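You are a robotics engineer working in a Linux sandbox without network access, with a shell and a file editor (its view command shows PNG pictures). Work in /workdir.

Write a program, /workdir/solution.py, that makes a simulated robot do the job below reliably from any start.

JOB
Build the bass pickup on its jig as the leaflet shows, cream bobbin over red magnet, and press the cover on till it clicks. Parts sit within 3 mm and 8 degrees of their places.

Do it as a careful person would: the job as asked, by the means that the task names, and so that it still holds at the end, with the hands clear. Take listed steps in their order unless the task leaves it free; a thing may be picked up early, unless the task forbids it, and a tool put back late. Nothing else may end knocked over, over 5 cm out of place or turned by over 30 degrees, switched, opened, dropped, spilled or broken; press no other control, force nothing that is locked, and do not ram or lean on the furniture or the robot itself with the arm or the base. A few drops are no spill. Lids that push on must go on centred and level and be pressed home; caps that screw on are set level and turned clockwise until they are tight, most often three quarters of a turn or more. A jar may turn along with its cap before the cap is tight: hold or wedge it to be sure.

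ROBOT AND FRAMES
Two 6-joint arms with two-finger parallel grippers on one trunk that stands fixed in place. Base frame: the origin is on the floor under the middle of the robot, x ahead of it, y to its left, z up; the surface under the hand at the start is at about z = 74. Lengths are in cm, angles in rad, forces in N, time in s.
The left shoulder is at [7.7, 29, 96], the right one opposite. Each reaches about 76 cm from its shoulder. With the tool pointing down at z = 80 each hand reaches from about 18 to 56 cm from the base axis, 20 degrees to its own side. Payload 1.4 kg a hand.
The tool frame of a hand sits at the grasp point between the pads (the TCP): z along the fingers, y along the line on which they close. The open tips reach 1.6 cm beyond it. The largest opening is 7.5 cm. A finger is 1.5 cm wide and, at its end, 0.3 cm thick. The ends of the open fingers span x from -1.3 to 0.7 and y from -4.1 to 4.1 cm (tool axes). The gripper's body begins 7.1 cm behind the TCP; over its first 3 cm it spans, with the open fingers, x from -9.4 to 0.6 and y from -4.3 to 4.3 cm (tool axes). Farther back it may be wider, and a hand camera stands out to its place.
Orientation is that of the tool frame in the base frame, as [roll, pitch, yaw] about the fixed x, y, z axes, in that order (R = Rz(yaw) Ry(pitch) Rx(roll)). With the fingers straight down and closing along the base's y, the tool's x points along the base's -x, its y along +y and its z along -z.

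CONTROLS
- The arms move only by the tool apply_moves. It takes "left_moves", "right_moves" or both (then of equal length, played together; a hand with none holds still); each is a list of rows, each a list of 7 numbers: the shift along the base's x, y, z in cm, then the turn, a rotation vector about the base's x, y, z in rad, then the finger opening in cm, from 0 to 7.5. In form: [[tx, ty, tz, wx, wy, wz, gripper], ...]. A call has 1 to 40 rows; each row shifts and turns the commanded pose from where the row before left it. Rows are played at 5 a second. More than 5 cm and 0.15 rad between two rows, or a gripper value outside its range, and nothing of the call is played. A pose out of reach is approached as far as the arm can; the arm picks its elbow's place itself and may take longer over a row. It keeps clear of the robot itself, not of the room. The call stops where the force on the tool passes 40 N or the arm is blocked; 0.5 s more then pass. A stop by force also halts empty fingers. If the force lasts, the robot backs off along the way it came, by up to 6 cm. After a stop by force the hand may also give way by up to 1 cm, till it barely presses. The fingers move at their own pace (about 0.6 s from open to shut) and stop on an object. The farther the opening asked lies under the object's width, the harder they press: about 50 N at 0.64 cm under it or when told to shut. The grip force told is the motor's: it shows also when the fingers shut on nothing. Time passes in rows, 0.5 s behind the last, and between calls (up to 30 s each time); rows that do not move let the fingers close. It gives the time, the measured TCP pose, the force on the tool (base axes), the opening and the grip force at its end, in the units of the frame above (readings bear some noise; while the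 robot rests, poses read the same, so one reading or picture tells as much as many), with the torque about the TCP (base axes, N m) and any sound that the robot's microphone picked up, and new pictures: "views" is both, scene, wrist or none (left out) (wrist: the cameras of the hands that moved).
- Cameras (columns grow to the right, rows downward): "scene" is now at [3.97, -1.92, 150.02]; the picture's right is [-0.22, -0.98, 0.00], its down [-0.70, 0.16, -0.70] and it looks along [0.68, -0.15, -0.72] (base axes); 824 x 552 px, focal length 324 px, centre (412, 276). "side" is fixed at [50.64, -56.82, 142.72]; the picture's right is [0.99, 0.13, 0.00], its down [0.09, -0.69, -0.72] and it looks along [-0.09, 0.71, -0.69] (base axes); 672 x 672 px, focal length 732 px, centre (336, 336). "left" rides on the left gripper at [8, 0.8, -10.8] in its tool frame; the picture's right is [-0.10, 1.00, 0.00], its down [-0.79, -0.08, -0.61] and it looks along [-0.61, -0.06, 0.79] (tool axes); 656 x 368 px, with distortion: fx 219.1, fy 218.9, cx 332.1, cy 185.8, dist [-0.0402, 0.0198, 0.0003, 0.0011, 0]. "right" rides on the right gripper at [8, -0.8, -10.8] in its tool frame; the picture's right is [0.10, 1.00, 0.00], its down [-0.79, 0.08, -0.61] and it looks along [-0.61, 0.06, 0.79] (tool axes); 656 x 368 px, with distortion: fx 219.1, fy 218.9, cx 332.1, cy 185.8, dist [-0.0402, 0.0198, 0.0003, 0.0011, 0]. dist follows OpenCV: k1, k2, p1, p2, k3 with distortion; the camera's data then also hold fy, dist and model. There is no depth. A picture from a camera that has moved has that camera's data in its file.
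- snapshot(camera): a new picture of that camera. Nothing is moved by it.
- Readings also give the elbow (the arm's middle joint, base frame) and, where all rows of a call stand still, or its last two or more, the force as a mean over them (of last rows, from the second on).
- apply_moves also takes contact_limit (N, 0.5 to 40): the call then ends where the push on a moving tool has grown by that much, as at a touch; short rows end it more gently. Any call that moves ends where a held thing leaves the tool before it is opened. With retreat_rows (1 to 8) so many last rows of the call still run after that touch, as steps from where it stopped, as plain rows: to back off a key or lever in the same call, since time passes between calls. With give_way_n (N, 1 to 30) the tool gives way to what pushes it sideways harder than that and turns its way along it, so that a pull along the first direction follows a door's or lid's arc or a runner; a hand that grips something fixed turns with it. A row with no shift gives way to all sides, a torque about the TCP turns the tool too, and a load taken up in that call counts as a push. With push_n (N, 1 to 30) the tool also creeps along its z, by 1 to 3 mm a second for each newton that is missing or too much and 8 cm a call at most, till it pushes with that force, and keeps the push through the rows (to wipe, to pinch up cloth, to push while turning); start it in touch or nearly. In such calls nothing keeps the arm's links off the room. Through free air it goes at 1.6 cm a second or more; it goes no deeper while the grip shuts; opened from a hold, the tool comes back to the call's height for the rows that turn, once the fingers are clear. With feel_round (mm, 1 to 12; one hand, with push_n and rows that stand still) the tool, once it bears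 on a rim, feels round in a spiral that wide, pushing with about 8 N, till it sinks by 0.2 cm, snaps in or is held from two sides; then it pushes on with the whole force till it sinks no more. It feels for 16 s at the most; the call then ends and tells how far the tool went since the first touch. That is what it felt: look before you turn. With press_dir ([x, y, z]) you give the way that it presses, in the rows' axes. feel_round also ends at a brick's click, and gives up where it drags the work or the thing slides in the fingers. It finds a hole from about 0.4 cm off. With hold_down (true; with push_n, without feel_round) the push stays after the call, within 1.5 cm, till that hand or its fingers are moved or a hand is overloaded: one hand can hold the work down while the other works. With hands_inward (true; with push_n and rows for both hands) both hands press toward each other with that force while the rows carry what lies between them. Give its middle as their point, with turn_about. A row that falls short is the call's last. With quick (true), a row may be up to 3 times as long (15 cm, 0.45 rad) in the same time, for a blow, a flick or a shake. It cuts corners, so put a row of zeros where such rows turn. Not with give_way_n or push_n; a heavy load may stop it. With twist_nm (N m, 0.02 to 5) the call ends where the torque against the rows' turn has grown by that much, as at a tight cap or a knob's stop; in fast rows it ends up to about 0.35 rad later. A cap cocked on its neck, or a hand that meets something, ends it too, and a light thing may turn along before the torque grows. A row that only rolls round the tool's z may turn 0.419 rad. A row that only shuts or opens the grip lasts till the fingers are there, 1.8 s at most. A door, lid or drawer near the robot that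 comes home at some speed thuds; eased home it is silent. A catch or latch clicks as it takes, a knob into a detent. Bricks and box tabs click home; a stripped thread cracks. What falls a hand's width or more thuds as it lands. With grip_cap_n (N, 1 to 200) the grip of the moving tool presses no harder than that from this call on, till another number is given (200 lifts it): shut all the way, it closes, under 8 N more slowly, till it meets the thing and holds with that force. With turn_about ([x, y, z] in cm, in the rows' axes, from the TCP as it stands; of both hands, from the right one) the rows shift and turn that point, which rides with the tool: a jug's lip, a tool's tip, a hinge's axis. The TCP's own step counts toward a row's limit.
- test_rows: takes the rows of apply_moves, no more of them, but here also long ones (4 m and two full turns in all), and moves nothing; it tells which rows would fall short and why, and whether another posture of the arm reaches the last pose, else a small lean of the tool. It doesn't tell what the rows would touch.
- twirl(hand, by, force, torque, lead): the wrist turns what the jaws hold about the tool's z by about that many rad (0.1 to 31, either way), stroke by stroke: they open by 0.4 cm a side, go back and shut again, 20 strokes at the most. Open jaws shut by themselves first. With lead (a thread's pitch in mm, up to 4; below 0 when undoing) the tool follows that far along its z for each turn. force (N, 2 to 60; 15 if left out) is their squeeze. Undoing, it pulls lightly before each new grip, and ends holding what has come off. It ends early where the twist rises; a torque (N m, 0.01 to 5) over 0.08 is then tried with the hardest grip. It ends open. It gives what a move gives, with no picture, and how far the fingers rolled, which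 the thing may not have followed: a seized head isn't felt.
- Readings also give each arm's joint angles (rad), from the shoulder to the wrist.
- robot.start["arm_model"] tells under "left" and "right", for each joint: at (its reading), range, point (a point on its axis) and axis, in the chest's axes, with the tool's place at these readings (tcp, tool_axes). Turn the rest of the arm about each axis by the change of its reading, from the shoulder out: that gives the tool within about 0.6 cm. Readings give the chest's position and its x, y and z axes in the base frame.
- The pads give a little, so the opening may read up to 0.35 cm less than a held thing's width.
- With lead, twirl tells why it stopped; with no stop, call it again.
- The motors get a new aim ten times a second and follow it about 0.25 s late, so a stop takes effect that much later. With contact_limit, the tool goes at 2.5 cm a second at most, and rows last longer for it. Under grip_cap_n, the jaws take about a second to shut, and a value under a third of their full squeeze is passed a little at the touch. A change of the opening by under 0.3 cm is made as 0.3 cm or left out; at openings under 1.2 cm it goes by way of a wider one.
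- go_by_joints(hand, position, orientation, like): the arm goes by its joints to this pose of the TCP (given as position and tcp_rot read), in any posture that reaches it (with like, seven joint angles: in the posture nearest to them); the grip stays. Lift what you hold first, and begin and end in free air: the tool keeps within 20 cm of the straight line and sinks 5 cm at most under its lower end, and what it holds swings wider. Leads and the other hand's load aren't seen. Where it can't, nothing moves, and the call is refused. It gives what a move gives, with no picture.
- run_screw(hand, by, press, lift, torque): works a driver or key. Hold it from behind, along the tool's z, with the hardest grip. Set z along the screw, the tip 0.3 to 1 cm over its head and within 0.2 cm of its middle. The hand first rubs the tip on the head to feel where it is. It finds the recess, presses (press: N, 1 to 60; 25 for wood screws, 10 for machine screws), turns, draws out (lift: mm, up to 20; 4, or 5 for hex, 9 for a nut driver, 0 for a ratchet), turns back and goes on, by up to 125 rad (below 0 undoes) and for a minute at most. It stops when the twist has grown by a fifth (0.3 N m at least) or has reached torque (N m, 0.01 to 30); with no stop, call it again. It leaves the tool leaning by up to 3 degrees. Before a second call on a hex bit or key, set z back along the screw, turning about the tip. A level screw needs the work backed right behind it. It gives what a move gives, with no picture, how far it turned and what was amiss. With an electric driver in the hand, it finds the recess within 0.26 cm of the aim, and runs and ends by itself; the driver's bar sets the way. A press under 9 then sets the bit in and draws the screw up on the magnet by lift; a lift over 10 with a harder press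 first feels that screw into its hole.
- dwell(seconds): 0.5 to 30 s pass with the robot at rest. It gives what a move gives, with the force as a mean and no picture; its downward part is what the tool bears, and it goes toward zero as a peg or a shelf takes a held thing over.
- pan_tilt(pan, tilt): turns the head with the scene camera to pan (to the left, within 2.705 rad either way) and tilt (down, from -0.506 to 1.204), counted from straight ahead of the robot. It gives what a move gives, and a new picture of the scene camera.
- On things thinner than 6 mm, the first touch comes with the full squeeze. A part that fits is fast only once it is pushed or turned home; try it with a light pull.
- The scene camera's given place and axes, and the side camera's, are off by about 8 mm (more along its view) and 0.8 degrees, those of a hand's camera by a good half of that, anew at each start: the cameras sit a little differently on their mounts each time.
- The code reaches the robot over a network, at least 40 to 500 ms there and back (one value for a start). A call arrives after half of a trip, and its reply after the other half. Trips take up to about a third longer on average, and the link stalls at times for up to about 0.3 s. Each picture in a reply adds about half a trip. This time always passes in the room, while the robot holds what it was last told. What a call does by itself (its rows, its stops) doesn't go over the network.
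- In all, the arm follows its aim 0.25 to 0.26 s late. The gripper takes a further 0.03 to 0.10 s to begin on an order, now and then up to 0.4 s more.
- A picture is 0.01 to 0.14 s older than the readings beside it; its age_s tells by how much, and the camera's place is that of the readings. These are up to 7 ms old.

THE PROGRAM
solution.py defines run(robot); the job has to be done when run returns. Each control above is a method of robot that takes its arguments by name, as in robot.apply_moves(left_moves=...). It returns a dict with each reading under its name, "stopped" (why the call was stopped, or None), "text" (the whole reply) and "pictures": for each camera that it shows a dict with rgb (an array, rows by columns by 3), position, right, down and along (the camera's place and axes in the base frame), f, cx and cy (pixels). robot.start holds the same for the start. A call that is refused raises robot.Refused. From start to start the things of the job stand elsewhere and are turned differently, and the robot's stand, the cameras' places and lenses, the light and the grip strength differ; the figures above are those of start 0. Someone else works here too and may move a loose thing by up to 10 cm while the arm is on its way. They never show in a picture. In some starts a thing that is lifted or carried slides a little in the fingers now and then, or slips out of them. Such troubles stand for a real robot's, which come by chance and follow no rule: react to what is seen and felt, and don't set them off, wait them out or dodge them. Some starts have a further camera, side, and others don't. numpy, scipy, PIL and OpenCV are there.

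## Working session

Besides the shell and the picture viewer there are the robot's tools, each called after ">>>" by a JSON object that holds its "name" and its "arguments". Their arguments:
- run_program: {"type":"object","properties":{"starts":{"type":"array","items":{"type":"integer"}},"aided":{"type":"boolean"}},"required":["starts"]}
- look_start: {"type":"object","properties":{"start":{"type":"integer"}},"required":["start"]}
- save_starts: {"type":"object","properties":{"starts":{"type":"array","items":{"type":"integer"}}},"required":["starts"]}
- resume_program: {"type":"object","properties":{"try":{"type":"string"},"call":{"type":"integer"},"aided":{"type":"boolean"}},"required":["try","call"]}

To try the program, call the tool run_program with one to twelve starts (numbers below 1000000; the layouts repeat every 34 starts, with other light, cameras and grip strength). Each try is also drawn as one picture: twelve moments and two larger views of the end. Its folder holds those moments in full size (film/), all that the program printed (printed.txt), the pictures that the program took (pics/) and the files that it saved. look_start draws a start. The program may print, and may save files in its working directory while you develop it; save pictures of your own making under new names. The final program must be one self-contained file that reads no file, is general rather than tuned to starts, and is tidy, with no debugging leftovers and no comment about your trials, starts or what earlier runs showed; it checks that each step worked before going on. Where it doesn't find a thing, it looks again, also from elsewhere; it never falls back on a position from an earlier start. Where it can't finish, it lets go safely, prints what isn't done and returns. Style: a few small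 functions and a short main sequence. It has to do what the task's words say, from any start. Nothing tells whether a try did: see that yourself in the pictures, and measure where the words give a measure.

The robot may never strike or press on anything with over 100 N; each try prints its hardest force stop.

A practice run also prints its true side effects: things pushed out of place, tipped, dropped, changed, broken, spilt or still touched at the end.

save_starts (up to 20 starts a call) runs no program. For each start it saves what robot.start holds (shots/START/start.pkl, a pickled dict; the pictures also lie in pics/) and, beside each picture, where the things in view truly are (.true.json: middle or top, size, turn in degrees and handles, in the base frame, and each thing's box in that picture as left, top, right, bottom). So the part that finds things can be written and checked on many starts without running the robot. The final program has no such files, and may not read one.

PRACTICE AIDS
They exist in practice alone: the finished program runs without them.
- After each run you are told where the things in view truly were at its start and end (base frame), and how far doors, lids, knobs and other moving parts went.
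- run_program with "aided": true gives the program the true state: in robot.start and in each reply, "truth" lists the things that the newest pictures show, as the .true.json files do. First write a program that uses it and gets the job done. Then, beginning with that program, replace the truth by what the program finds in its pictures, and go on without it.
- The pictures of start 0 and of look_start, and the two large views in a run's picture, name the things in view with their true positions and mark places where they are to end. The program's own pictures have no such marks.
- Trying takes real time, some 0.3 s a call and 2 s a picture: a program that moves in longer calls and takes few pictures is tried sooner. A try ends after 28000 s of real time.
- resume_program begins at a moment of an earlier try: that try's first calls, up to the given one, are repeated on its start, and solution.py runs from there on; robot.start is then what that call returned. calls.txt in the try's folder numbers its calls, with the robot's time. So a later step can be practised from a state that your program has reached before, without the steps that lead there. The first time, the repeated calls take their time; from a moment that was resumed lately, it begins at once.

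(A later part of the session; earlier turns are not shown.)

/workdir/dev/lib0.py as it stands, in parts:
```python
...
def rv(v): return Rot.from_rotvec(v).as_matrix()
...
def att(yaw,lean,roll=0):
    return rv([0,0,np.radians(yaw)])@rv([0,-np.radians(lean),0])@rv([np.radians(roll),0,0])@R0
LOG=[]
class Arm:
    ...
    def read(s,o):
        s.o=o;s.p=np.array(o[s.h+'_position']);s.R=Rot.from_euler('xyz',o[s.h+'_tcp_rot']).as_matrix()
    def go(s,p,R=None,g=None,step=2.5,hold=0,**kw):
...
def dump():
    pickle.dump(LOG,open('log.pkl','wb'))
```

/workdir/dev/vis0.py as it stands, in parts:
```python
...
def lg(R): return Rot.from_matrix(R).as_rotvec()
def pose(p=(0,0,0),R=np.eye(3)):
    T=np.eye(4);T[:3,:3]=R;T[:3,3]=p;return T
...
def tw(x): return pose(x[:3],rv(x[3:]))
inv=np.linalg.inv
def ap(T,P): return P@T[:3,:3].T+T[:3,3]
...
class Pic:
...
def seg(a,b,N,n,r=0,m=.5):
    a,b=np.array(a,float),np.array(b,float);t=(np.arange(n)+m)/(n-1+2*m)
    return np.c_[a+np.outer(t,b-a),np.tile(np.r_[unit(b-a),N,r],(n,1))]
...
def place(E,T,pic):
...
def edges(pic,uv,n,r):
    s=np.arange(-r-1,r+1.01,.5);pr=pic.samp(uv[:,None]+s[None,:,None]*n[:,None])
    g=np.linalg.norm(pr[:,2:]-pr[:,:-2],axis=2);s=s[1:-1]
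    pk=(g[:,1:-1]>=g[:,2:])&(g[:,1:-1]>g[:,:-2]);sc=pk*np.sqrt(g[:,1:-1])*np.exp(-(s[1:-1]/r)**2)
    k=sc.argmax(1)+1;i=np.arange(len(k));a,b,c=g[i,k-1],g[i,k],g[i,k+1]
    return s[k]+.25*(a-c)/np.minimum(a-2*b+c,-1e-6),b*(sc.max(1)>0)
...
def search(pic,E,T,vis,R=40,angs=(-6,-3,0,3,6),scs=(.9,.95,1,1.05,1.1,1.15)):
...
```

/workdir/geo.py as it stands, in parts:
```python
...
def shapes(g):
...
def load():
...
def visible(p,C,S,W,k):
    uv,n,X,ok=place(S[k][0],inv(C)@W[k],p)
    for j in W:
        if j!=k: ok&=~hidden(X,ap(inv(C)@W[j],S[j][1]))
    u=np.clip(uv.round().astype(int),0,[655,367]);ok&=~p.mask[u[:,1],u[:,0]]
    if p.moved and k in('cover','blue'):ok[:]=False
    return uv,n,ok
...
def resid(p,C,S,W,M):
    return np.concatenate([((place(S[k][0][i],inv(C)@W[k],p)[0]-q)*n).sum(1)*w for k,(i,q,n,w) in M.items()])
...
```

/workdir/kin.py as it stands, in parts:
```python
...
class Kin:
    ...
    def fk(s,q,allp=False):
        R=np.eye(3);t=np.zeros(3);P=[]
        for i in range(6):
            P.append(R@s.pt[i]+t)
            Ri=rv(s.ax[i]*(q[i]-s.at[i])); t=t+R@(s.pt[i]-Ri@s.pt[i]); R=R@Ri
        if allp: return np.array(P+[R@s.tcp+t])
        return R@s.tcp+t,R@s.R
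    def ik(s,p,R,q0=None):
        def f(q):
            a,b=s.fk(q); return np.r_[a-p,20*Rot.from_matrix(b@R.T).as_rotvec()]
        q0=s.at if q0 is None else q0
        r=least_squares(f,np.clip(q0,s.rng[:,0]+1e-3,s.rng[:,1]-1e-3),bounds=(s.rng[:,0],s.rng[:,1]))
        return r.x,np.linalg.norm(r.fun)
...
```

```bash
cd /workdir; cat > fing2.py <<'E'
import sys;sys.path.insert(0,'dev')
from vis0 import *
from scipy.optimize import least_squares
V=pickle.load(open('fv.pkl','rb'))
MN={}
for h in('left','right'):
    Ms=[p.M for p in V if p.key[1]==h];MN[h]=pose(np.mean([m[:3,3] for m in Ms],0),Rot.from_matrix([m[:3,:3] for m in Ms]).mean().as_matrix());print(MN[h],np.std([m[:3,3] for m in Ms],0),lg(MN[h][:3,:3]))
F0=dict(x0=.7,zt=.6,yt=.2,xt=-.3,y1=.55,z1=-1.8,y2=2.,z2=-5.,xs=-3.,zs=-2.5,y3=2.7,z3=-6.8,x3=.7,zs0=.2)
def model(g,op):
    G=type('G',(),g);E=[]
    for s in(1,-1):
        q=lambda x,y,z:(x,s*(op/2+y),z);N=(1,0,0)
        E+=[seg(q(G.x0,G.yt,G.zt),q(G.x0,G.y1,G.z1),N,8,m=1.5),seg(q(G.x0,G.y1,G.z1),q(G.x0,G.y2,G.z2),N,14,m=2),seg(q(G.x0,0,G.zt),q(G.x0,G.yt,G.zt),N,1),
            seg(q(G.xt,0,G.zt),q(G.xs,0,G.zs),N,14,m=1.5)]
    return np.vstack(E)
keys=sorted({p.key for p in V});X={k:np.zeros(6) for k in keys};gk=list(F0);g0=np.array(list(F0.values()));g=g0.copy()
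sg=np.array([.001 if k in('zs',) else 1 for k in gk])
cam=lambda p,x:inv(MN[p.key[1]]@tw(x))
def res(p,g,x,M):
    i,q,n,w=M;return ((place(model(dict(zip(gk,g)),p.op)[i],cam(p,x),p)[0]-q)*n).sum(1)*w
def match(p,r):
    uv,n,_,ok=place(model(dict(zip(gk,g)),p.op),cam(p,X[p.key]),p)
    # dark-side mask edge
    d,s=edges(p,uv,n,r);i=np.nonzero(s>12)[0];return i,uv[i]+d[i,None]*n[i],n[i],np.ones(len(i))
for p in V:
    im=p.rgb.astype(np.float32);p.im=cv2.GaussianBlur(np.minimum(im,130),(0,0),.6)
for p in V[:80]:
    E=model(F0,p.op);sc,T=search(p,E,cam(p,np.zeros(6)),np.ones(len(E),bool),R=20,angs=(0,),scs=(.92,.96,1,1.04,1.08));del p.om
    c=E[:,:3].mean(0);X[p.key][:3]=ap(cam(p,np.zeros(6)),c)-ap(T,c)
for r in(8,8,6,6,5,4,3,3,2,2,2):
    Ms=[match(p,r) for p in V];E=[res(p,g,X[p.key],M) for p,M in zip(V,Ms)];e=np.concatenate(E);o=np.r_[0,np.cumsum([len(x) for x in E])]
    J=np.zeros((len(e),len(g)+6*len(keys)))
    for j,(p,M) in enumerate(zip(V,Ms)):
        for i in range(len(g)):J[o[j]:o[j+1],i]=(res(p,g+np.eye(len(g))[i]*1e-4,X[p.key],M)-E[j])/1e-4
        for i in range(6):J[o[j]:o[j+1],len(g)+6*keys.index(p.key)+i]=(res(p,g,X[p.key]+np.eye(6)[i]*1e-4,M)-E[j])/1e-4
    sx=np.tile([.3,.3,.45,.006,.006,.006],len(keys));P=1/np.r_[sg,sx]**2;b=np.r_[g0-g,-np.concatenate([X[k] for k in keys])]*P;dx=np.zeros(len(P))
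    for it in range(5):
        w=4/(1+((e+J@dx)/(r/5))**2);dx=np.linalg.solve(J.T@(J*w[:,None])+np.diag(P),b-J.T@(w*e))
    g+=dx[:len(g)]
    for j,k in enumerate(keys):X[k]=X[k]+dx[len(g)+6*j:][:6]
    print(r,np.median(abs(e)),g)
print({k:round(float(v),3) for k,v in zip(gk,g)})
for h in('left','right'):
    A=np.array([X[k] for k in keys if k[1]==h]);print(h,A.mean(0),A.std(0),abs(A).max(0),X[(1,h)])
ims=[]
for p in [V[2],V[3],V[10],V[21]]+V[80:]:
    z=2;im=cv2.resize(p.rgb[...,::-1],None,fx=z,fy=z,interpolation=cv2.INTER_CUBIC)
    for u in place(model(dict(zip(gk,g)),p.op),cam(p,X[p.key]),p)[0]:cv2.circle(im,tuple(np.round(((u+.5)*z-.5)*16).astype(int)),14,(0,255,0),-1,cv2.LINE_AA,4)
    ims.append(im[270:600,280:1060])
cv2.imwrite('m0.png',np.vstack([np.hstack(ims[i:i+2]) for i in(0,2,4,6)]))
E
time python3 fing2.py
```

```text
[[ -0.098  -0.787  -0.609   7.978]
 [  0.995  -0.077  -0.06    0.777]
 [  0.     -0.612   0.791 -10.809]
 [  0.      0.      0.      1.   ]] [0.089 0.042 0.094] [-0.496 -0.548  1.602]
[[  0.097  -0.787  -0.609   7.958]
 [  0.995   0.077   0.059  -0.769]
 [  0.     -0.612   0.791 -10.775]
 [  0.      0.      0.      1.   ]] [0.072 0.059 0.056] [-0.533 -0.484  1.415]
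8 0.6617080271244086 [ 0.704  1.306  0.235 -0.666  0.689 -1.262  2.232 -4.891 -3.532 -2.5    2.7   -6.8    0.7    0.2  ]
8 0.2627068236470099 [ 0.729  1.29   0.223 -0.736  0.702 -1.394  2.192 -4.921 -3.317 -2.5    2.7   -6.8    0.7    0.2  ]
6 0.1572745740413649 [ 0.719  1.307  0.228 -0.721  0.701 -1.36   2.195 -4.918 -3.329 -2.5    2.7   -6.8    0.7    0.2  ]
6 0.14936098456381694 [ 0.718  1.306  0.228 -0.718  0.703 -1.368  2.195 -4.919 -3.331 -2.5    2.7   -6.8    0.7    0.2  ]
5 0.14798524975776345 [ 0.713  1.311  0.23  -0.712  0.704 -1.36   2.199 -4.917 -3.331 -2.5    2.7   -6.8    0.7    0.2  ]
4 0.1459533274173767 [ 0.712  1.311  0.231 -0.71   0.706 -1.361  2.199 -4.917 -3.33  -2.5    2.7   -6.8    0.7    0.2  ]
3 0.13990232348440862 [ 0.708  1.314  0.233 -0.708  0.708 -1.358  2.2   -4.916 -3.33  -2.5    2.7   -6.8    0.7    0.2  ]
3 0.1368392854928947 [ 0.708  1.313  0.233 -0.708  0.707 -1.356  2.199 -4.916 -3.331 -2.5    2.7   -6.8    0.7    0.2  ]
2 0.13506735116243188 [ 0.705  1.315  0.234 -0.709  0.708 -1.355  2.2   -4.916 -3.333 -2.5    2.7   -6.8    0.7    0.2  ]
2 0.13362076133489575 [ 0.705  1.315  0.234 -0.709  0.708 -1.353  2.2   -4.916 -3.333 -2.5    2.7   -6.8    0.7    0.2  ]
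2 0.13305111229418776 [ 0.706  1.315  0.234 -0.709  0.708 -1.355  2.2   -4.916 -3.333 -2.5    2.7   -6.8    0.7    0.2  ]
{'x0': 0.706, 'zt': 1.315, 'yt': 0.234, 'xt': -0.709, 'y1': 0.708, 'z1': -1.355, 'y2': 2.2, 'z2': -4.916, 'xs': -3.333, 'zs': -2.5, 'y3': 2.7, 'z3': -6.8, 'x3': 0.7, 'zs0': 0.2}
left [ 0.011  0.001 -0.044  0.001  0.001  0.001] [0.235 0.267 0.549 0.004 0.002 0.004] [0.628 0.579 1.122 0.01  0.006 0.01 ] [ 0.261  0.136  0.706  0.01   0.001 -0.007]
right [-0.067 -0.006  0.026 -0.001  0.002  0.001] [0.258 0.228 0.594 0.004 0.003 0.004] [0.756 0.476 1.224 0.009 0.007 0.009] [-0.177  0.297 -0.02  -0.009 -0.002  0.002]
real	0m16.652s
user	0m18.248s
sys	0m1.208s
```

View /workdir/m0.png

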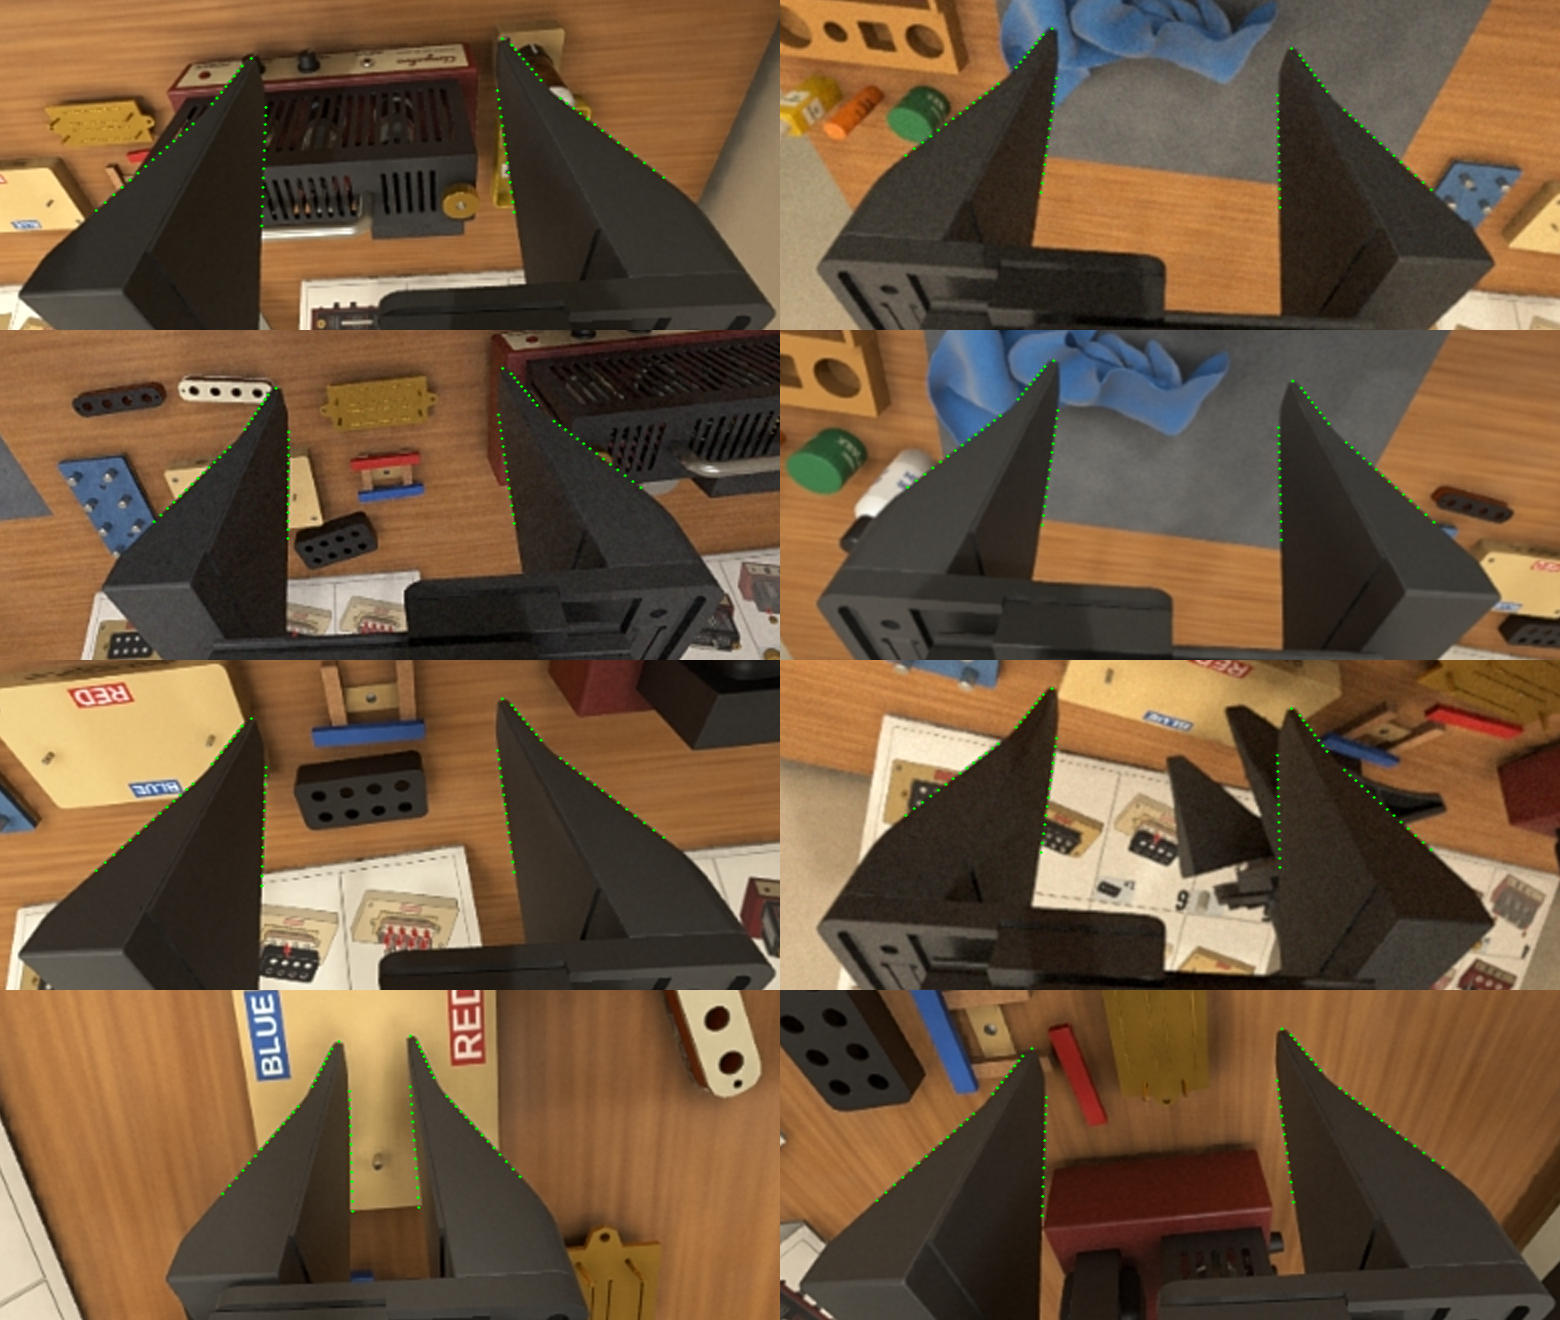

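```bash
cd /workdir; cat > t3.py <<'E'
from kin import *
np.set_printoptions(precision=1,suppress=True,linewidth=160)
st=pickle.load(open('shots/1/start.pkl','rb'))
K={h:Kin(st,h) for h in('left','right')};prev={}
for e in pickle.load(open('runs/005_start1/log.pkl','rb')):
    if e[0]!='move':continue
    _,h,p,R,o=e;q=np.array(o[h+'_joint angles'])[[0,1,3,4,5,6]];qc,err=K[h].ik(p,R,q)
    pf,Rf=K[h].fk(q)
    dq=q-prev.get(h,q);prev[h]=q
    extra=[l for l in o['text'].split('\n') if not l.startswith(('left_','right_','chest','head','time')) and 'allow a turn' not in l]
    print(h[0],o['time'],(q-qc)*1000,''.join('+' if d>.02 else '-' if d<-.02 else '0' for d in dq),np.round((pf-o[h+'_position'])*10,1),extra)
E
python3 t3.py
```

```text
l 3.0 [-2.2 -8.4  5.3 10.6 -3.3 -4.3] 000000 [-0.2  0.2 -0. ] []
l 5.9 [ -4.4 -15.9  15.3   3.8  -6.9  -0.9] +++-++ [ 0.5 -0.1  0.7] []
l 8.0 [  5.6 -12.  -13.2  14.3  -9.7   8.6] -++-+- [ 0.2 -0.8 -0.2] []
l 10.4 [ -3.4  -8.5 -12.7   6.5  -3.7  -4.4] +0+-++ [ 0.   0.2 -0.6] []
l 12.6 [ -3.3  17.   19.1 -18.7   7.7   8.6] +--+-- [-0.  -0.4  0. ] []
l 14.8 [ -3.5 -19.2   9.1  13.6  -7.1  -4.2] ++--++ [ 0.5 -0.1  0.3] []
l 17.0 [  3.5  15.6  14.8 -16.    8.1   7.3] -0-+-- [ 0.2  0.2 -0.2] []
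l 19.1 [  5.4 -24.7  19.8  -3.2   8.6   9.1] -+---- [-0.4 -0.5  0.3] []
l 21.5 [  2.1   7.  -11.1  12.    8.6   7.6] -0+--- [0.6 0.  0.3] []
l 23.9 [  7.6  21.2 -15.7   3.6  -2.3  -2.5] --+0++ [0.3 0.3 0. ] []
l 26.2 [  9.8 -19.6  12.5 -16.2   8.9  10.5] -+---- [-0.1 -0.7  0.2] []
l 28.6 [  6.9   5.2 -19.1 -30.9   9.    7.3] 0-+-00 [-0.  -0.1 -0.1] []
l 31.2 [ -0.2  13.5  16.4 -13.5  10.9  -2.7] +--+-+ [-0.2 -0.2 -0.7] []
l 34.9 [  5.1  22.9 -11.8  17.1  12.1  -3.2] -+-+-+ [-0.6 -0.4 -0.4] []
l 36.9 [ -3.8  -9.9 -12.4  32.5  -4.2 -11. ] 0+--0+ [ 0.  -0.2 -0. ] []
l 39.1 [ 4.6 21.1  8.7 -6.5 -6.7  5.4] -00++- [ 0.  -0.5  0. ] []
l 41.7 [  5.4 -24.   11.6 -15.6   5.3   9.2] -0-+0- [ 0.5 -0.  -0.1] []
l 44.5 [ -2.4  16.9 -13.5  19.2  -0.8  -4.7] +-+-0+ [ 0.4 -0.   0.3] []
l 46.8 [ -0.3 -21.9  -6.3  12.2   6.3  -3.4] 00+--0 [ 0.2 -0.2  0.4] []
l 49.5 [ -0.4 -14.5   0.1  -3.5   6.3   9.8] ++-+0- [ 0.7 -0.7  0.6] []
l 53.3 [-2.3 11.2  0.4  7.2 -4.2  6.1] +-0++- [ 0.5 -0.4 -0.3] []
l 57.0 [ -3.6 -20.6  18.1 -15.    6.6   5.3] ++-0-- [ 0.5 -0.1  0.5] []
r 60.4 [ -7.2 -16.   20.7   9.7  -3.8 -12.1] 000000 [ 0.2 -0.1 -0.1] []
r 62.5 [-34.3 -55.   64.6  -6.2  -8.9 -27.3] ++--0+ [0.7 0.3 0.4] ['right hand out of reach, approached as far as the arm can: row 6 (row 6: the arm would meet the other arm; short by 1.0 cm and 0.0 rad)']
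r 64.9 [-34.3 -48.   57.6  -5.2  -4.9 -27.3] 000000 [ 0.1 -0.4 -0.2] []
l 67.3 [ 5.5 13.3 -8.8 16.4 10.8 -2.6] --+--0 [ 0.3 -0.2 -0.5] []
r 69.5 [-25.1 -50.5  62.2 -29.2  -6.9 -29. ] ++-00+ [0.  0.1 0.4] []
r 73.9 [ -15.9  -10.    40.    69.4   -4.9 -132.2] --+-0+ [ 0.7 -0.1  0. ] []
l 77.7 [  4.6   6.2  13.5 -10.   -5.2  -6.6] --++++ [ 0.1  0.1 -0.1] []
r 81.0 [-14.8 -35.1  37.1   8.2   0.7  -9.7] -+--+- [ 0.   0.1 -0.1] []
r 83.2 [-20.3 -34.7  16.5   7.6 -23.1  -6. ] 0++-+- [-0.3  0.2  0.1] []
r 85.4 [-14.8  -5.1  34.1 -16.8   3.7 -24.7] 0--+-+ [-0.   0.5  0.4] []
r 89.3 [-14.7 -22.2  10.4  14.9   7.5 -27.1] -+-+-+ [0.3 0.1 0. ] []
r 92.1 [-21.3 -43.8  64.   -7.8 -13.3 -23.5] ++--0+ [ 0.4 -0.3  0.2] []
```

```bash
cd /workdir; sed -e '/^import\|^from scipy.spatial/d' -e '/^def rv/d' -e '/^R0=/,$d' kin.py > dev/kin0.py; cat > dev/e3.py <<'E'
def run(robot):
    L=Arm(robot,'left');K=Kin(robot.start,'left')
    L.go([32,20,102],att(0,10))
    L.go([50,2,88],att(85,-25))
    L.go([53,0,81],att(88,-25),hold=2)
    q0,_=K.ik(L.cp,L.cR,np.array(L.o['left_joint angles'])[[0,1,3,4,5,6]])
    sc=np.array([.4,1,1,1,.6,.6])
    def step(a,hold=0,pic=False):
        p,R=K.fk(q0+a*sc*1e-3)
        rows=[[*map(float,p-L.cp),*map(float,lg(R@L.cR.T)),7.5]]+[[0]*6+[7.5]]*hold
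        o=robot.apply_moves(left_moves=rows,**({'views':'wrist'} if pic else {}));L.read(o);L.cp,L.cR=p,R
        q,_=K.ik(L.p,L.R,q0)
        print(o['time'],a,np.round((q-q0)*1e3/sc,1),np.round(np.array(o['left_joint angles'])[[0,1,3,4,5,6]]-q0,4)*1e3/sc)
        LOG.append(('step',a,q,o))
    seq=list(range(0,44,4))+[40]*4+list(range(36,-44,-4))+[-40,-20,-20,-20,-20]+list(range(-16,24,4))
    for i,a in enumerate(seq): step(a,pic=i%3==0)
    for i in range(4):
        o=robot.dwell(seconds=5);L.read(o);print(o['time'],np.round((K.ik(L.p,L.R,q0)[0]-q0)*1e3/sc,1))
    dump()
E
(cat dev/lib0.py; cat dev/kin0.py dev/e3.py) > solution.py; grep -n import solution.py
```

```text
1:import numpy as np, pickle, time
2:from scipy.spatial.transform import Rotation as Rot
32:from scipy.optimize import least_squares
```

>>> {"name": "run_program", "arguments": {"starts": [1]}}

```text
start 1: the program ran to its end; ended at 90 s after 57 calls; force stops 0; side effects: none; picture: runs/006_start1/film.png
truly, at the start (base frame, cm): brass base plate middle [44.0, 14.2, 76.0], turned -90.0 degrees; red bar magnet middle [48.9, 18.0, 74.3], turned -83.0 degrees; cream bobbin middle [40.3, -1.1, 74.6], turned -67.0 degrees; blue bar magnet middle [55.0, 13.8, 75.2], turned -92.0 degrees; black bobbin middle [34.2, -2.1, 74.6], turned -94.0 degrees; pole piece middle [48.6, -14.1, 75.5], turned -90.0 degrees; pole piece middle [48.6, -17.9, 75.5], turned -90.0 degrees; pole piece middle [52.2, -14.1, 75.5], turned -90.0 degrees; pole piece middle [52.2, -17.9, 75.5], turned -90.0 degrees; pole piece middle [55.8, -14.1, 75.5], turned -90.0 degrees; pole piece middle [55.8, -17.9, 75.5], turned -90.0 degrees; pole piece middle [59.4, -14.1, 75.5], turned -90.0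 degrees; pole piece middle [59.4, -17.9, 75.5], turned -90.0 degrees; bass pickup cover middle [60.4, 12.7, 75.0], turned -88.0 degrees; thumb nut middle [42.1, 48.1, 89.7], turned -90.0 degrees; valve cage middle [42.1, 38.0, 86.0], turned -90.0 degrees
truly, at the end (base frame, cm): brass base plate middle [44.0, 14.2, 76.0], turned -90.0 degrees; red bar magnet middle [48.9, 18.0, 74.3], turned -83.0 degrees; cream bobbin middle [40.3, -1.1, 74.6], turned -67.0 degrees; blue bar magnet middle [55.0, 13.8, 75.2], turned -92.0 degrees; black bobbin middle [34.2, -2.1, 74.6], turned -94.0 degrees; pole piece middle [48.6, -14.1, 75.5], turned -90.0 degrees; pole piece middle [48.6, -17.9, 75.5], turned -90.0 degrees; pole piece middle [52.2, -14.1, 75.5], turned -90.0 degrees; pole piece middle [52.2, -17.9, 75.5], turned -90.0 degrees; pole piece middle [55.8, -14.1, 75.5], turned -90.0 degrees; pole piece middle [55.8, -17.9, 75.5], turned -90.0 degrees; pole piece middle [59.4, -14.1, 75.5], turned -90.0 degrees; pole piece middle [59.4, -17.9, 75.5], turned -90.0 degrees; bass pickup cover middle [60.4, 12.7, 75.0], turned -88.0 degrees; flannel middle [35.5, -53.4, 76.0], its own corners [[31.9, -41.4, 74.2], [35.3, -52.5, 74.1], [46.6, -61.9, 75.8], [30.9, -51.9, 74.2]], 24% lying open; leaflet middle [79.8, 0.2, 87.3], turned -86.0 degrees
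4.  ]
38.9 -4 [ 10.8  21.4 -15.8  10.    8.7  12.6] [ 12.25   21.1   -15.7     9.8    10.     12.333]
39.9 -8 [  9.8  17.1 -12.7   5.1   3.6  12.8] [ 12.25   19.1   -17.7     6.8     3.333  14.   ]
41.0 -12 [  3.1  19.6 -25.6  10.4   3.3  -4.5] [  2.25   17.1   -20.7     4.8     3.333   0.667]
42.3 -16 [ -3.1  12.2 -17.7   3.2  -8.8  -0.8] [ -2.75   14.1   -18.7     4.8    -8.333   0.667]
43.3 -20 [ -8.8   4.4 -22.7 -10.  -11.2  -1.5] [-10.25    5.1   -25.7    -9.2   -11.667  -2.667]
44.4 -24 [-15.6   3.8 -34.3  -7.3 -13.5 -16.9] [-15.25    5.1   -34.7    -9.2   -13.333 -17.667]
45.7 -28 [-15.1   0.  -33.1 -16.3 -15.9 -14.4] [-15.25    2.1   -36.7   -12.2   -13.333 -14.333]
46.8 -32 [-17.7  -8.5 -35.  -16.6 -15.5 -15.8] [-17.75   -6.9   -36.7   -16.2   -13.333 -17.667]
47.9 -36 [-23.1 -22.1 -28.8 -31.9 -22.3 -26.1] [-22.75 -20.9  -31.7  -32.2  -20.   -26.  ]
49.2 -40 [-31.  -24.7 -43.6 -28.7 -31.3 -26.8] [-32.75  -22.9   -46.7   -26.2   -31.667 -26.   ]
50.3 -40 [-31.1 -21.7 -49.2 -24.  -32.5 -28.3] [-32.75  -22.9   -46.7   -26.2   -31.667 -26.   ]
51.4 -20 [-21.7 -21.  -37.6 -11.6 -22.7 -17.9] [-17.75  -20.9   -38.7   -12.2   -23.333 -17.667]
52.6 -20 [-20.1 -20.7 -36.5 -11.6 -20.  -18.2] [-17.75 -20.9  -36.7  -12.2  -20.   -21.  ]
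53.7 -20 [-20.1 -20.5 -36.3 -11.8 -20.  -18.2] [-17.75 -20.9  -36.7  -12.2  -20.   -21.  ]
54.8 -20 [-19.9 -21.1 -35.3 -12.4 -20.  -18.1] [-17.75 -18.9  -36.7  -12.2  -20.   -21.  ]
56.0 -16 [-15.5 -20.2 -28.9 -10.6 -15.9 -17.8] [-15.25  -18.9   -31.7   -11.2   -16.667 -17.667]
57.1 -12 [-15.7 -18.1 -30.2  -7.9 -16.1 -20.4] [-15.25  -18.9   -29.7    -9.2   -16.667 -17.667]
58.2 -8 [-14.8 -14.4 -33.    2.9 -15.2 -17.6] [-15.25  -13.9   -32.7     2.8   -16.667 -17.667]
59.5 -4 [-12.4 -13.2 -26.5   1.   -9.   -7. ] [-10.25  -11.9   -29.7     2.8    -8.333  -6.   ]
60.5 0 [ -8.   -5.3 -15.1  10.7  -6.1  -6.3] [-10.25   -3.9   -17.7    11.8    -8.333  -6.   ]
61.6 4 [ -6.   -1.1 -20.3  16.8  -7.4  -8.5] [ -5.25   -1.9   -18.7    15.8    -8.333  -6.   ]
62.9 8 [ 1.7 -0.1 -2.1 10.4  0.8 11.8] [  2.25    3.1   -10.7    15.8    -1.667   9.   ]
64.0 12 [ 0.7  3.3 -1.3 15.4 -1.3  8.2] [ 2.25   5.1   -4.7   16.8   -1.667  9.   ]
65.1 16 [13.   6.9 -1.5 18.1 11.  10.4] [12.25   9.1   -3.7   20.8   10.    12.333]
66.5 20 [17.4 10.4 14.8 21.9 16.6 22.9] [14.75  12.1   12.3   23.8   15.    22.333]
72.4 [18.4 11.6 11.6 23.7 16.7 23.6]
78.2 [19.  13.6  8.1 26.  16.4 20.5]
84.1 [19.4 14.1  8.  25.5 16.4 20.8]
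90.0 [20.3 14.6  7.4 25.4 16.5 21.5]
```

```bash
cd /workdir; cat > t4.py <<'E'
from geo import *
G,W,_=pickle.load(open('ba.pkl','rb'));S=shapes(G);W={k:W[k] for k in('jig','cream','black')}
L=pickle.load(open('runs/006_start1/log.pkl','rb'))
D=None;first=None
for e in L:
    if e[0]!='step':continue
    _,a,q,o=e
    s=f"{o['time']} {a} {o['left_position']} {np.array(o['left_joint angles'])[[0,1,3,4,5,6]]}"
    if o['pictures']:
        p=Pic(o['pictures']['left']);p.moved=False
        im=cv2.GaussianBlur(p.rgb,(0,0),1).astype(int);d=(im.max(2)<95)&(im.max(2)-im.min(2)<28)
        n,l=cv2.connectedComponents(d.astype(np.uint8));p.mask=cv2.dilate((l==l[360,330]).astype(np.uint8),np.ones((7,7)))>0
        if D is None:
            uv,n,ok=visible(p,p.T,S,W,'jig');sc,T=search(p,S['jig'][0],inv(p.T)@W['jig'],ok);C=W['jig']@inv(T)
        else:C=D@p.T
        for r in(8,6,4,3,2,2,1.5):
            M=match(p,C,S,W,r);x=least_squares(lambda x:np.r_[resid(p,C@tw(x),S,W,M),x[:3]*.5,x[3:]*10],np.zeros(6),loss='cauchy',f_scale=r/4,max_nfev=8).x;C=C@tw(x)
        D=C@inv(p.T);t=np.array(o['left_position']);s+=f' {ap(D,t)-t} {np.degrees(lg(D[:3,:3]))} {o["pictures"]["left"]["age_s"]}'
    print(s)
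E
python3 t4.py
```

```text
9.8 0 [52.97, 0.11, 81.66] [0.379 1.089 0.963 0.934 1.161 1.948] [-0.106  0.821 -1.509] [1.962 2.24  0.943] 0.046
11.0 4 [53.04, 0.05, 81.47] [0.38  1.096 0.958 0.934 1.161 1.948]
12.1 8 [52.82, 0.02, 81.08] [0.382 1.101 0.96  0.934 1.161 1.948]
13.2 12 [52.45, 0.18, 80.46] [0.382 1.105 0.976 0.934 1.161 1.953] [-0.082  0.786 -1.466] [1.935 2.092 0.928] 0.045
14.4 16 [52.37, 0.09, 80.39] [0.384 1.107 0.974 0.934 1.164 1.955]
15.5 20 [52.23, 0.12, 80.14] [0.387 1.11  0.977 0.935 1.168 1.962]
16.6 24 [51.98, 0.09, 79.84] [0.389 1.115 0.976 0.942 1.169 1.962] [-0.129  0.853 -1.458] [2.02  2.128 0.92 ] 0.024
17.8 28 [51.72, 0.19, 79.53] [0.389 1.117 0.981 0.948 1.171 1.962]
18.9 32 [51.39, 0.21, 79.11] [0.391 1.122 0.988 0.949 1.171 1.962]
20.2 36 [51.19, 0.3, 78.82] [0.393 1.126 0.988 0.956 1.175 1.969] [-0.111  0.866 -1.326] [1.959 1.983 0.907] 0.022
21.4 40 [51.15, 0.3, 78.79] [0.393 1.127 0.988 0.958 1.175 1.97 ]
22.5 40 [51.19, 0.28, 78.83] [0.393 1.126 0.988 0.956 1.175 1.97 ]
23.6 40 [51.19, 0.28, 78.83] [0.393 1.126 0.988 0.956 1.175 1.97 ] [-0.11   0.877 -1.335] [2.004 1.979 0.895] 0.035
24.8 40 [51.19, 0.28, 78.83] [0.393 1.126 0.988 0.956 1.175 1.97 ]
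25.9 40 [51.19, 0.28, 78.83] [0.393 1.126 0.988 0.956 1.175 1.97 ]
27.0 36 [51.19, 0.29, 78.84] [0.393 1.126 0.988 0.956 1.175 1.97 ] [-0.111  0.867 -1.344] [1.991 1.99  0.895] 0.044
28.2 32 [51.19, 0.3, 78.86] [0.393 1.126 0.988 0.956 1.175 1.97 ]
29.3 28 [51.23, 0.3, 78.9] [0.393 1.126 0.988 0.956 1.175 1.969]
30.4 24 [51.36, 0.28, 78.93] [0.391 1.126 0.988 0.951 1.175 1.969] [-0.168  0.803 -1.425] [2.066 2.095 0.865] 0.042
31.7 20 [51.58, 0.29, 79.12] [0.389 1.124 0.983 0.948 1.175 1.963]
32.8 16 [51.66, 0.22, 79.15] [0.391 1.124 0.983 0.944 1.175 1.965]
33.9 12 [51.81, 0.31, 79.27] [0.387 1.122 0.981 0.942 1.173 1.963] [-0.309  0.647 -1.555] [2.084 2.225 0.676] 0.038
35.2 8 [52.0, 0.2, 79.29] [0.387 1.122 0.981 0.934 1.173 1.963]
36.5 4 [52.47, 0.01, 79.81] [0.386 1.121 0.969 0.925 1.168 1.957]
37.6 0 [52.84, -0.13, 80.21] [0.386 1.121 0.956 0.923 1.168 1.958] [-0.282  0.602 -1.608] [2.07  2.269 0.639] 0.015
38.9 -4 [52.84, -0.1, 80.23] [0.386 1.119 0.958 0.923 1.168 1.957]
39.9 -8 [52.91, -0.15, 80.42] [0.386 1.117 0.956 0.92  1.164 1.958]
41.0 -12 [53.13, -0.1, 80.64] [0.382 1.115 0.953 0.918 1.164 1.95 ] [-0.265  0.564 -1.701] [2.069 2.362 0.636] 0.038
42.3 -16 [53.21, -0.09, 80.91] [0.38  1.112 0.955 0.918 1.157 1.95 ]
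43.3 -20 [53.75, -0.19, 81.56] [0.377 1.103 0.948 0.904 1.155 1.948]
44.4 -24 [54.02, -0.17, 81.94] [0.375 1.103 0.939 0.904 1.154 1.939] [-0.249  0.505 -1.727] [1.968 2.384 0.722] 0.047
45.7 -28 [54.2, -0.27, 82.17] [0.375 1.1   0.937 0.901 1.154 1.941]
46.8 -32 [54.39, -0.28, 82.69] [0.374 1.091 0.937 0.897 1.154 1.939]
47.9 -36 [54.7, -0.34, 83.37] [0.372 1.077 0.942 0.881 1.15  1.934] [-0.181  0.454 -1.883] [1.894 2.429 0.874] 0.045
49.2 -40 [55.07, -0.37, 84.01] [0.368 1.075 0.927 0.887 1.143 1.934]
50.3 -40 [55.07, -0.38, 84.0] [0.368 1.075 0.927 0.887 1.143 1.934]
51.4 -20 [54.52, -0.3, 83.46] [0.374 1.077 0.935 0.901 1.148 1.939] [-0.066  0.647 -1.666] [1.884 2.29  0.829] 0.031
52.6 -20 [54.48, -0.3, 83.39] [0.374 1.077 0.937 0.901 1.15  1.937]
53.7 -20 [54.48, -0.3, 83.38] [0.374 1.077 0.937 0.901 1.15  1.937]
54.8 -20 [54.47, -0.3, 83.38] [0.374 1.079 0.937 0.901 1.15  1.937] [-0.09   0.635 -1.669] [1.874 2.348 0.893] 0.016
56.0 -16 [54.24, -0.28, 83.1] [0.375 1.079 0.942 0.902 1.152 1.939]
57.1 -12 [54.19, -0.26, 83.01] [0.375 1.079 0.944 0.904 1.152 1.939]
58.2 -8 [54.01, -0.2, 82.83] [0.375 1.084 0.941 0.916 1.152 1.939] [-0.031  0.76  -1.625] [1.895 2.286 0.948] 0.025
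59.5 -4 [53.9, -0.15, 82.54] [0.377 1.086 0.944 0.916 1.157 1.946]
60.5 0 [53.3, 0.01, 81.71] [0.377 1.094 0.956 0.925 1.157 1.946]
61.6 4 [53.22, -0.02, 81.62] [0.379 1.096 0.955 0.929 1.157 1.946] [-0.083  0.817 -1.554] [1.932 2.252 0.953] 0.047
62.9 8 [52.87, 0.03, 81.01] [0.382 1.101 0.963 0.929 1.161 1.955]
64.0 12 [52.7, 0.1, 80.8] [0.382 1.103 0.969 0.93  1.161 1.955]
65.1 16 [52.51, 0.0, 80.53] [0.386 1.107 0.97  0.934 1.168 1.957] [-0.117  0.825 -1.49 ] [1.983 2.148 0.936] 0.046
66.5 20 [51.97, 0.18, 79.83] [0.387 1.11  0.986 0.937 1.171 1.963]
```

```bash
cd /workdir; cat > dev/e4.py <<'E'
def run(robot):
    L=Arm(robot,'left');K=Kin(robot.start,'left');rng=np.random.default_rng(0)
    L.go([32,20,102],att(0,10))
    L.go([50,2,88],att(85,-25))
    L.go([53,0,81],att(88,-25),hold=2)
    q0,_=K.ik(L.cp,L.cR,np.array(L.o['left_joint angles'])[[0,1,3,4,5,6]]);P0,RR=L.cp.copy(),L.cR.copy()
    def play(qs,**kw):
        rows=[]
        for q in qs:
            p,R=K.fk(q);rows.append([*map(float,p-L.cp),*map(float,lg(R@L.cR.T)),7.5]);L.cp,L.cR=p,R
        o=robot.apply_moves(left_moves=rows,**kw);L.read(o);return o
    up=K.ik(P0+[0,0,1.5],RR,q0)[0]-q0;print('up',up*1e3)
    db=np.array([5,20,15,15,7,7])*1e-3
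    sgn=np.array([1,-1,1,-1,1,1.])
    off=np.array([.012,-.05,.04,-.04,.02,.02])
    def lin(a,b,n):return [a+(b-a)*(i+1)/n for i in range(n)]
    tests={
     'up3':lambda q:[q+up]*3+lin(q+up,q,3),
     'up8':lambda q:[q+up]*3+lin(q+up,q,8),
     'all1':lambda q:[q+off]*3+lin(q+off,q,1),
     'all3':lambda q:[q+off]*3+lin(q+off,q,3),
     'all8':lambda q:[q+off]*3+lin(q+off,q,8),
     'ease':lambda q:[q+off]*3+[q+off*.6**k for k in range(1,9)]+[q],
     'dith':lambda q:[q+db*sgn*(-1)**k*1.6*(1-k/16) for k in range(17)],
     'dith2':lambda q:[q+db*sgn*(-1)**(k//2)*1.5*(1-(k//2)/12) for k in range(25)],
     'dith3':lambda q:[q+db*sgn*(-1)**k*1.0*(1-k/10) for k in range(11)],
    }
    for name,f in tests.items():
        E=[];Q=[]
        for i in range(10):
            p=P0+rng.uniform(-.25,.25,3);R=rv([0,0,rng.uniform(-.01,.01)])@RR;q=K.ik(p,R,q0)[0]
            o=play(f(q));E.append(L.p-p);Q.append(np.array(o['left_joint angles'])[[0,1,3,4,5,6]]-q)
        print(name,'mean',np.mean(E[1:],0),'sd',np.std(E[1:],0),'q',np.round(np.mean(Q[1:],0)*1e3,1),np.round(np.std(Q[1:],0)*1e3,1))
E
(cat dev/lib0.py; cat dev/kin0.py dev/e4.py) > solution.py
```

```text
(no output)
```

>>> {"name": "run_program", "arguments": {"starts": [1,2]}}

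```text
start 1: the program ran to its end; ended at 294 s after 93 calls; force stops 0; side effects: none; picture: runs/007_start1/film.png
truly, at the start (base frame, cm): brass base plate middle [44.0, 14.2, 76.0], turned -90.0 degrees; red bar magnet middle [48.9, 18.0, 74.3], turned -83.0 degrees; cream bobbin middle [40.3, -1.1, 74.6], turned -67.0 degrees; blue bar magnet middle [55.0, 13.8, 75.2], turned -92.0 degrees; black bobbin middle [34.2, -2.1, 74.6], turned -94.0 degrees; pole piece middle [48.6, -14.1, 75.5], turned -90.0 degrees; pole piece middle [48.6, -17.9, 75.5], turned -90.0 degrees; pole piece middle [52.2, -14.1, 75.5], turned -90.0 degrees; pole piece middle [52.2, -17.9, 75.5], turned -90.0 degrees; pole piece middle [55.8, -14.1, 75.5], turned -90.0 degrees; pole piece middle [55.8, -17.9, 75.5], turned -90.0 degrees; pole piece middle [59.4, -14.1, 75.5], turned -90.0 degrees; pole piece middle [59.4, -17.9, 75.5], turned -90.0 degrees; bass pickup cover middle [60.4, 12.7, 75.0], turned -88.0 degrees; thumb nut middle [42.1, 48.1, 89.7], turned -90.0 degrees; valve cage middle [42.1, 38.0, 86.0], turned -90.0 degrees
truly, at the end (base frame, cm): brass base plate middle [44.0, 14.2, 76.0], turned -90.0 degrees; red bar magnet middle [48.9, 18.0, 74.3], turned -83.0 degrees; cream bobbin middle [40.3, -1.1, 74.6], turned -67.0 degrees; blue bar magnet middle [55.0, 13.8, 75.2], turned -92.0 degrees; black bobbin middle [34.2, -2.1, 74.6], turned -94.0 degrees; pole piece middle [48.6, -14.1, 75.5], turned -90.0 degrees; pole piece middle [48.6, -17.9, 75.5], turned -90.0 degrees; pole piece middle [52.2, -14.1, 75.5], turned -90.0 degrees; pole piece middle [52.2, -17.9, 75.5], turned -90.0 degrees; pole piece middle [55.8, -14.1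, 75.5], turned -90.0 degrees; pole piece middle [55.8, -17.9, 75.5], turned -90.0 degrees; pole piece middle [59.4, -14.1, 75.5], turned -90.0 degrees; pole piece middle [59.4, -17.9, 75.5], turned -90.0 degrees; bass pickup cover middle [60.4, 12.7, 75.0], turned -88.0 degrees; flannel middle [35.5, -53.4, 76.0], its own corners [[31.9, -41.4, 74.2], [35.3, -52.5, 74.1], [46.6, -61.9, 75.8], [30.9, -51.9, 74.2]], 24% lying open; leaflet middle [79.8, 0.2, 87.3], turned -86.0 degrees
left t 2.9 to [ 32.  20. 102.] err [-0.33  0.16  0.08] [-0.09   0.546  0.019] F [-2.2, 0.7, -2.3] open 7.5 0.1 None
left t 6.6 to [50.  2. 88.] err [-0.02  0.21  0.41] [ 0.468 -0.124  0.042] F [-5.0, 2.1, 0.1] open 7.5 0.0 None
left t 8.7 to [53.  0. 81.] err [-0.04  0.12  0.66] [0.025 0.186 0.011] F [-3.3, 0.8, 0.1] open 7.5 0.1 None
up [  0.    -20.404 -21.349  41.754   0.      0.   ]
up3 mean [ 0.102 -0.073  0.374] sd [0.143 0.091 0.384] q [ -0.1   2.7 -20.2  18.1  -0.7   3.4] [1.8 5.6 5.  3.9 1.1 5.2]
up8 mean [ 0.099 -0.106  0.244] sd [0.094 0.075 0.332] q [  0.9   6.2 -21.   16.   -0.8   3.8] [1.7 6.6 4.9 5.  1.2 4.8]
all1 mean [ 0.24  -0.247  0.54 ] sd [0.103 0.043 0.19 ] q [ 4.1 -9.2 -2.2 -6.   6.1  8.9] [1.3 5.1 6.8 5.4 1.5 1.9]
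all3 mean [ 0.221 -0.171  0.393] sd [0.087 0.054 0.166] q [ 3.5 -7.2 -2.1 -6.1  8.6  7.8] [1.5 5.1 7.7 5.3 2.5 2.6]
all8 mean [ 0.24  -0.226  0.328] sd [0.085 0.09  0.088] q [  4.8  -8.3   2.9 -12.5  10.8  11.2] [2.3 3.7 6.  4.2 1.9 1.8]
ease mean [ 0.109 -0.307  0.289] sd [0.047 0.074 0.102] q [  6.5 -14.4  17.2 -23.9   9.3  10.3] [1.1 3.8 8.2 6.4 2.2 3. ]
dith mean [-0.227 -0.116 -0.639] sd [0.054 0.04  0.093] q [  4.1   4.8  16.6 -19.3   1.7   2.7] [1.4 2.3 3.4 3.2 2.  2.2]
dith2 mean [-0.198 -0.08  -0.505] sd [0.083 0.067 0.169] q [  3.    1.1  18.3 -19.4   1.1   5.7] [0.9 4.  7.5 6.  1.5 2.6]
dith3 mean [-0.211 -0.081 -0.427] sd [0.111 0.059 0.294] q [  3.2  -2.2  22.1 -20.2   1.4   6.4] [1.3 4.  3.7 2.2 0.8 1.9]

start 2: the program ran to its end; ended at 270 s after 93 calls; force stops 0; side effects: none; picture: runs/007_start2/film.png
truly, at the start (base frame, cm): brass base plate middle [44.0, 14.2, 76.0], turned -90.0 degrees; red bar magnet middle [49.2, 16.3, 74.3], turned -95.0 degrees; cream bobbin middle [38.5, -0.5, 74.6], turned -112.0 degrees; blue bar magnet middle [55.3, 13.8, 75.2], turned -92.0 degrees; black bobbin middle [44.7, -8.1, 74.6], turned -81.0 degrees; pole piece middle [48.6, -14.1, 75.5], turned -90.0 degrees; pole piece middle [48.6, -17.9, 75.5], turned -90.0 degrees; pole piece middle [52.2, -14.1, 75.5], turned -90.0 degrees; pole piece middle [52.2, -17.9, 75.5], turned -90.0 degrees; pole piece middle [55.8, -14.1, 75.5], turned -90.0 degrees; pole piece middle [55.8, -17.9, 75.5], turned -90.0 degrees; pole piece middle [59.4, -14.1, 75.5], turned -90.0 degrees; pole piece middle [59.4, -17.9, 75.5], turned -90.0 degrees; bass pickup cover middle [60.7, 15.8, 75.0], turned -97.0 degrees; thumb nut middle [42.1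, 48.1, 89.7], turned -90.0 degrees; valve cage middle [42.1, 38.0, 86.0], turned -90.0 degrees
truly, at the end (base frame, cm): brass base plate middle [44.0, 14.2, 76.0], turned -90.0 degrees; red bar magnet middle [49.2, 16.3, 74.3], turned -95.0 degrees; cream bobbin middle [38.5, -0.5, 74.6], turned -112.0 degrees; blue bar magnet middle [55.3, 13.8, 75.2], turned -92.0 degrees; black bobbin middle [44.7, -8.1, 74.6], turned -81.0 degrees; pole piece middle [48.6, -14.1, 75.5], turned -90.0 degrees; pole piece middle [48.6, -17.9, 75.5], turned -90.0 degrees; pole piece middle [52.2, -14.1, 75.5], turned -90.0 degrees; pole piece middle [52.2, -17.9, 75.5], turned -90.0 degrees; pole piece middle [55.8, -14.1, 75.5], turned -90.0 degrees; pole piece middle [55.8, -17.9, 75.5], turned -90.0 degrees; pole piece middle [59.4, -14.1, 75.5], turned -90.0 degrees; pole piece middle [59.4, -17.9, 75.5], turned -90.0 degrees; bass pickup cover middle [60.7, 15.8, 75.0], turned -97.0 degrees; leaflet middle [78.3, 4.9, 87.3], turned -88.0 degrees; flannel middle [35.5, -53.4, 76.0], its own corners [[31.9, -41.4, 74.2], [35.3, -52.5, 74.1], [46.6, -61.9, 75.8], [30.9, -51.9, 74.2]], 24% lying open
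left t 2.8 to [ 32.  20. 102.] err [-0.03  0.14 -0.17] [-0.711  0.031 -0.216] F [-3.0, 1.4, -2.4] open 7.5 0.0 None
left t 6.2 to [50.  2. 88.] err [-0.13  0.28  0.29] [ 0.582 -0.136 -0.245] F [-4.6, 1.3, 0.1] open 7.5 0.1 None
left t 8.1 to [53.  0. 81.] err [-0.17  0.28  0.57] [ 0.205  0.387 -0.315] F [-2.5, 2.2, 0.0] open 7.5 0.1 None
up [  0.    -20.362 -21.429  41.791   0.      0.   ]
up3 mean [0.167 0.006 0.427] sd [0.164 0.083 0.373] q [ -0.9   1.2 -18.5  16.1   0.3  -0. ] [2.5 5.3 7.7 6.1 1.1 5.9]
up8 mean [0.226 0.021 0.315] sd [0.125 0.084 0.348] q [ -1.5   6.7 -25.4  19.7   0.    1.8] [1.8 6.4 5.5 4.1 1.2 5.2]
all1 mean [ 0.251 -0.046  0.472] sd [0.123 0.075 0.142] q [ 1.4 -6.5 -6.   1.8  8.   4.7] [1.6 3.1 5.2 3.1 1.6 2.3]
all3 mean [ 0.24  -0.046  0.408] sd [0.06  0.107 0.112] q [ 1.8 -6.4 -4.9 -0.6  8.9  7.1] [1.5 2.8 6.  3.3 2.5 2.4]
all8 mean [ 0.186 -0.085  0.273] sd [0.103 0.087 0.106] q [  3.6  -9.5   6.1 -10.9  11.9  10.4] [2.3 3.7 7.5 6.2 1.9 2. ]
ease mean [ 0.14  -0.223  0.18 ] sd [0.043 0.059 0.073] q [  6.5 -10.2  12.4 -18.9  11.7   9.4] [1.4 2.5 5.  4.5 1.5 2.4]
dith mean [-0.079 -0.033 -0.444] sd [0.049 0.039 0.092] q [  1.6   4.2  11.5 -16.    1.   -0.1] [1.  2.9 3.8 3.7 1.  1.3]
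dith2 mean [-0.084 -0.014 -0.398] sd [0.073 0.039 0.1  ] q [  1.3   0.9  15.7 -17.6   0.2   3.3] [1.3 2.6 5.2 2.7 1.4 0.7]
dith3 mean [-0.049 -0.003 -0.229] sd [0.081 0.068 0.257] q [  0.8  -3.1  15.8 -16.7   1.    4.1] [1.5 5.4 5.2 4.6 1.7 3.7]
```

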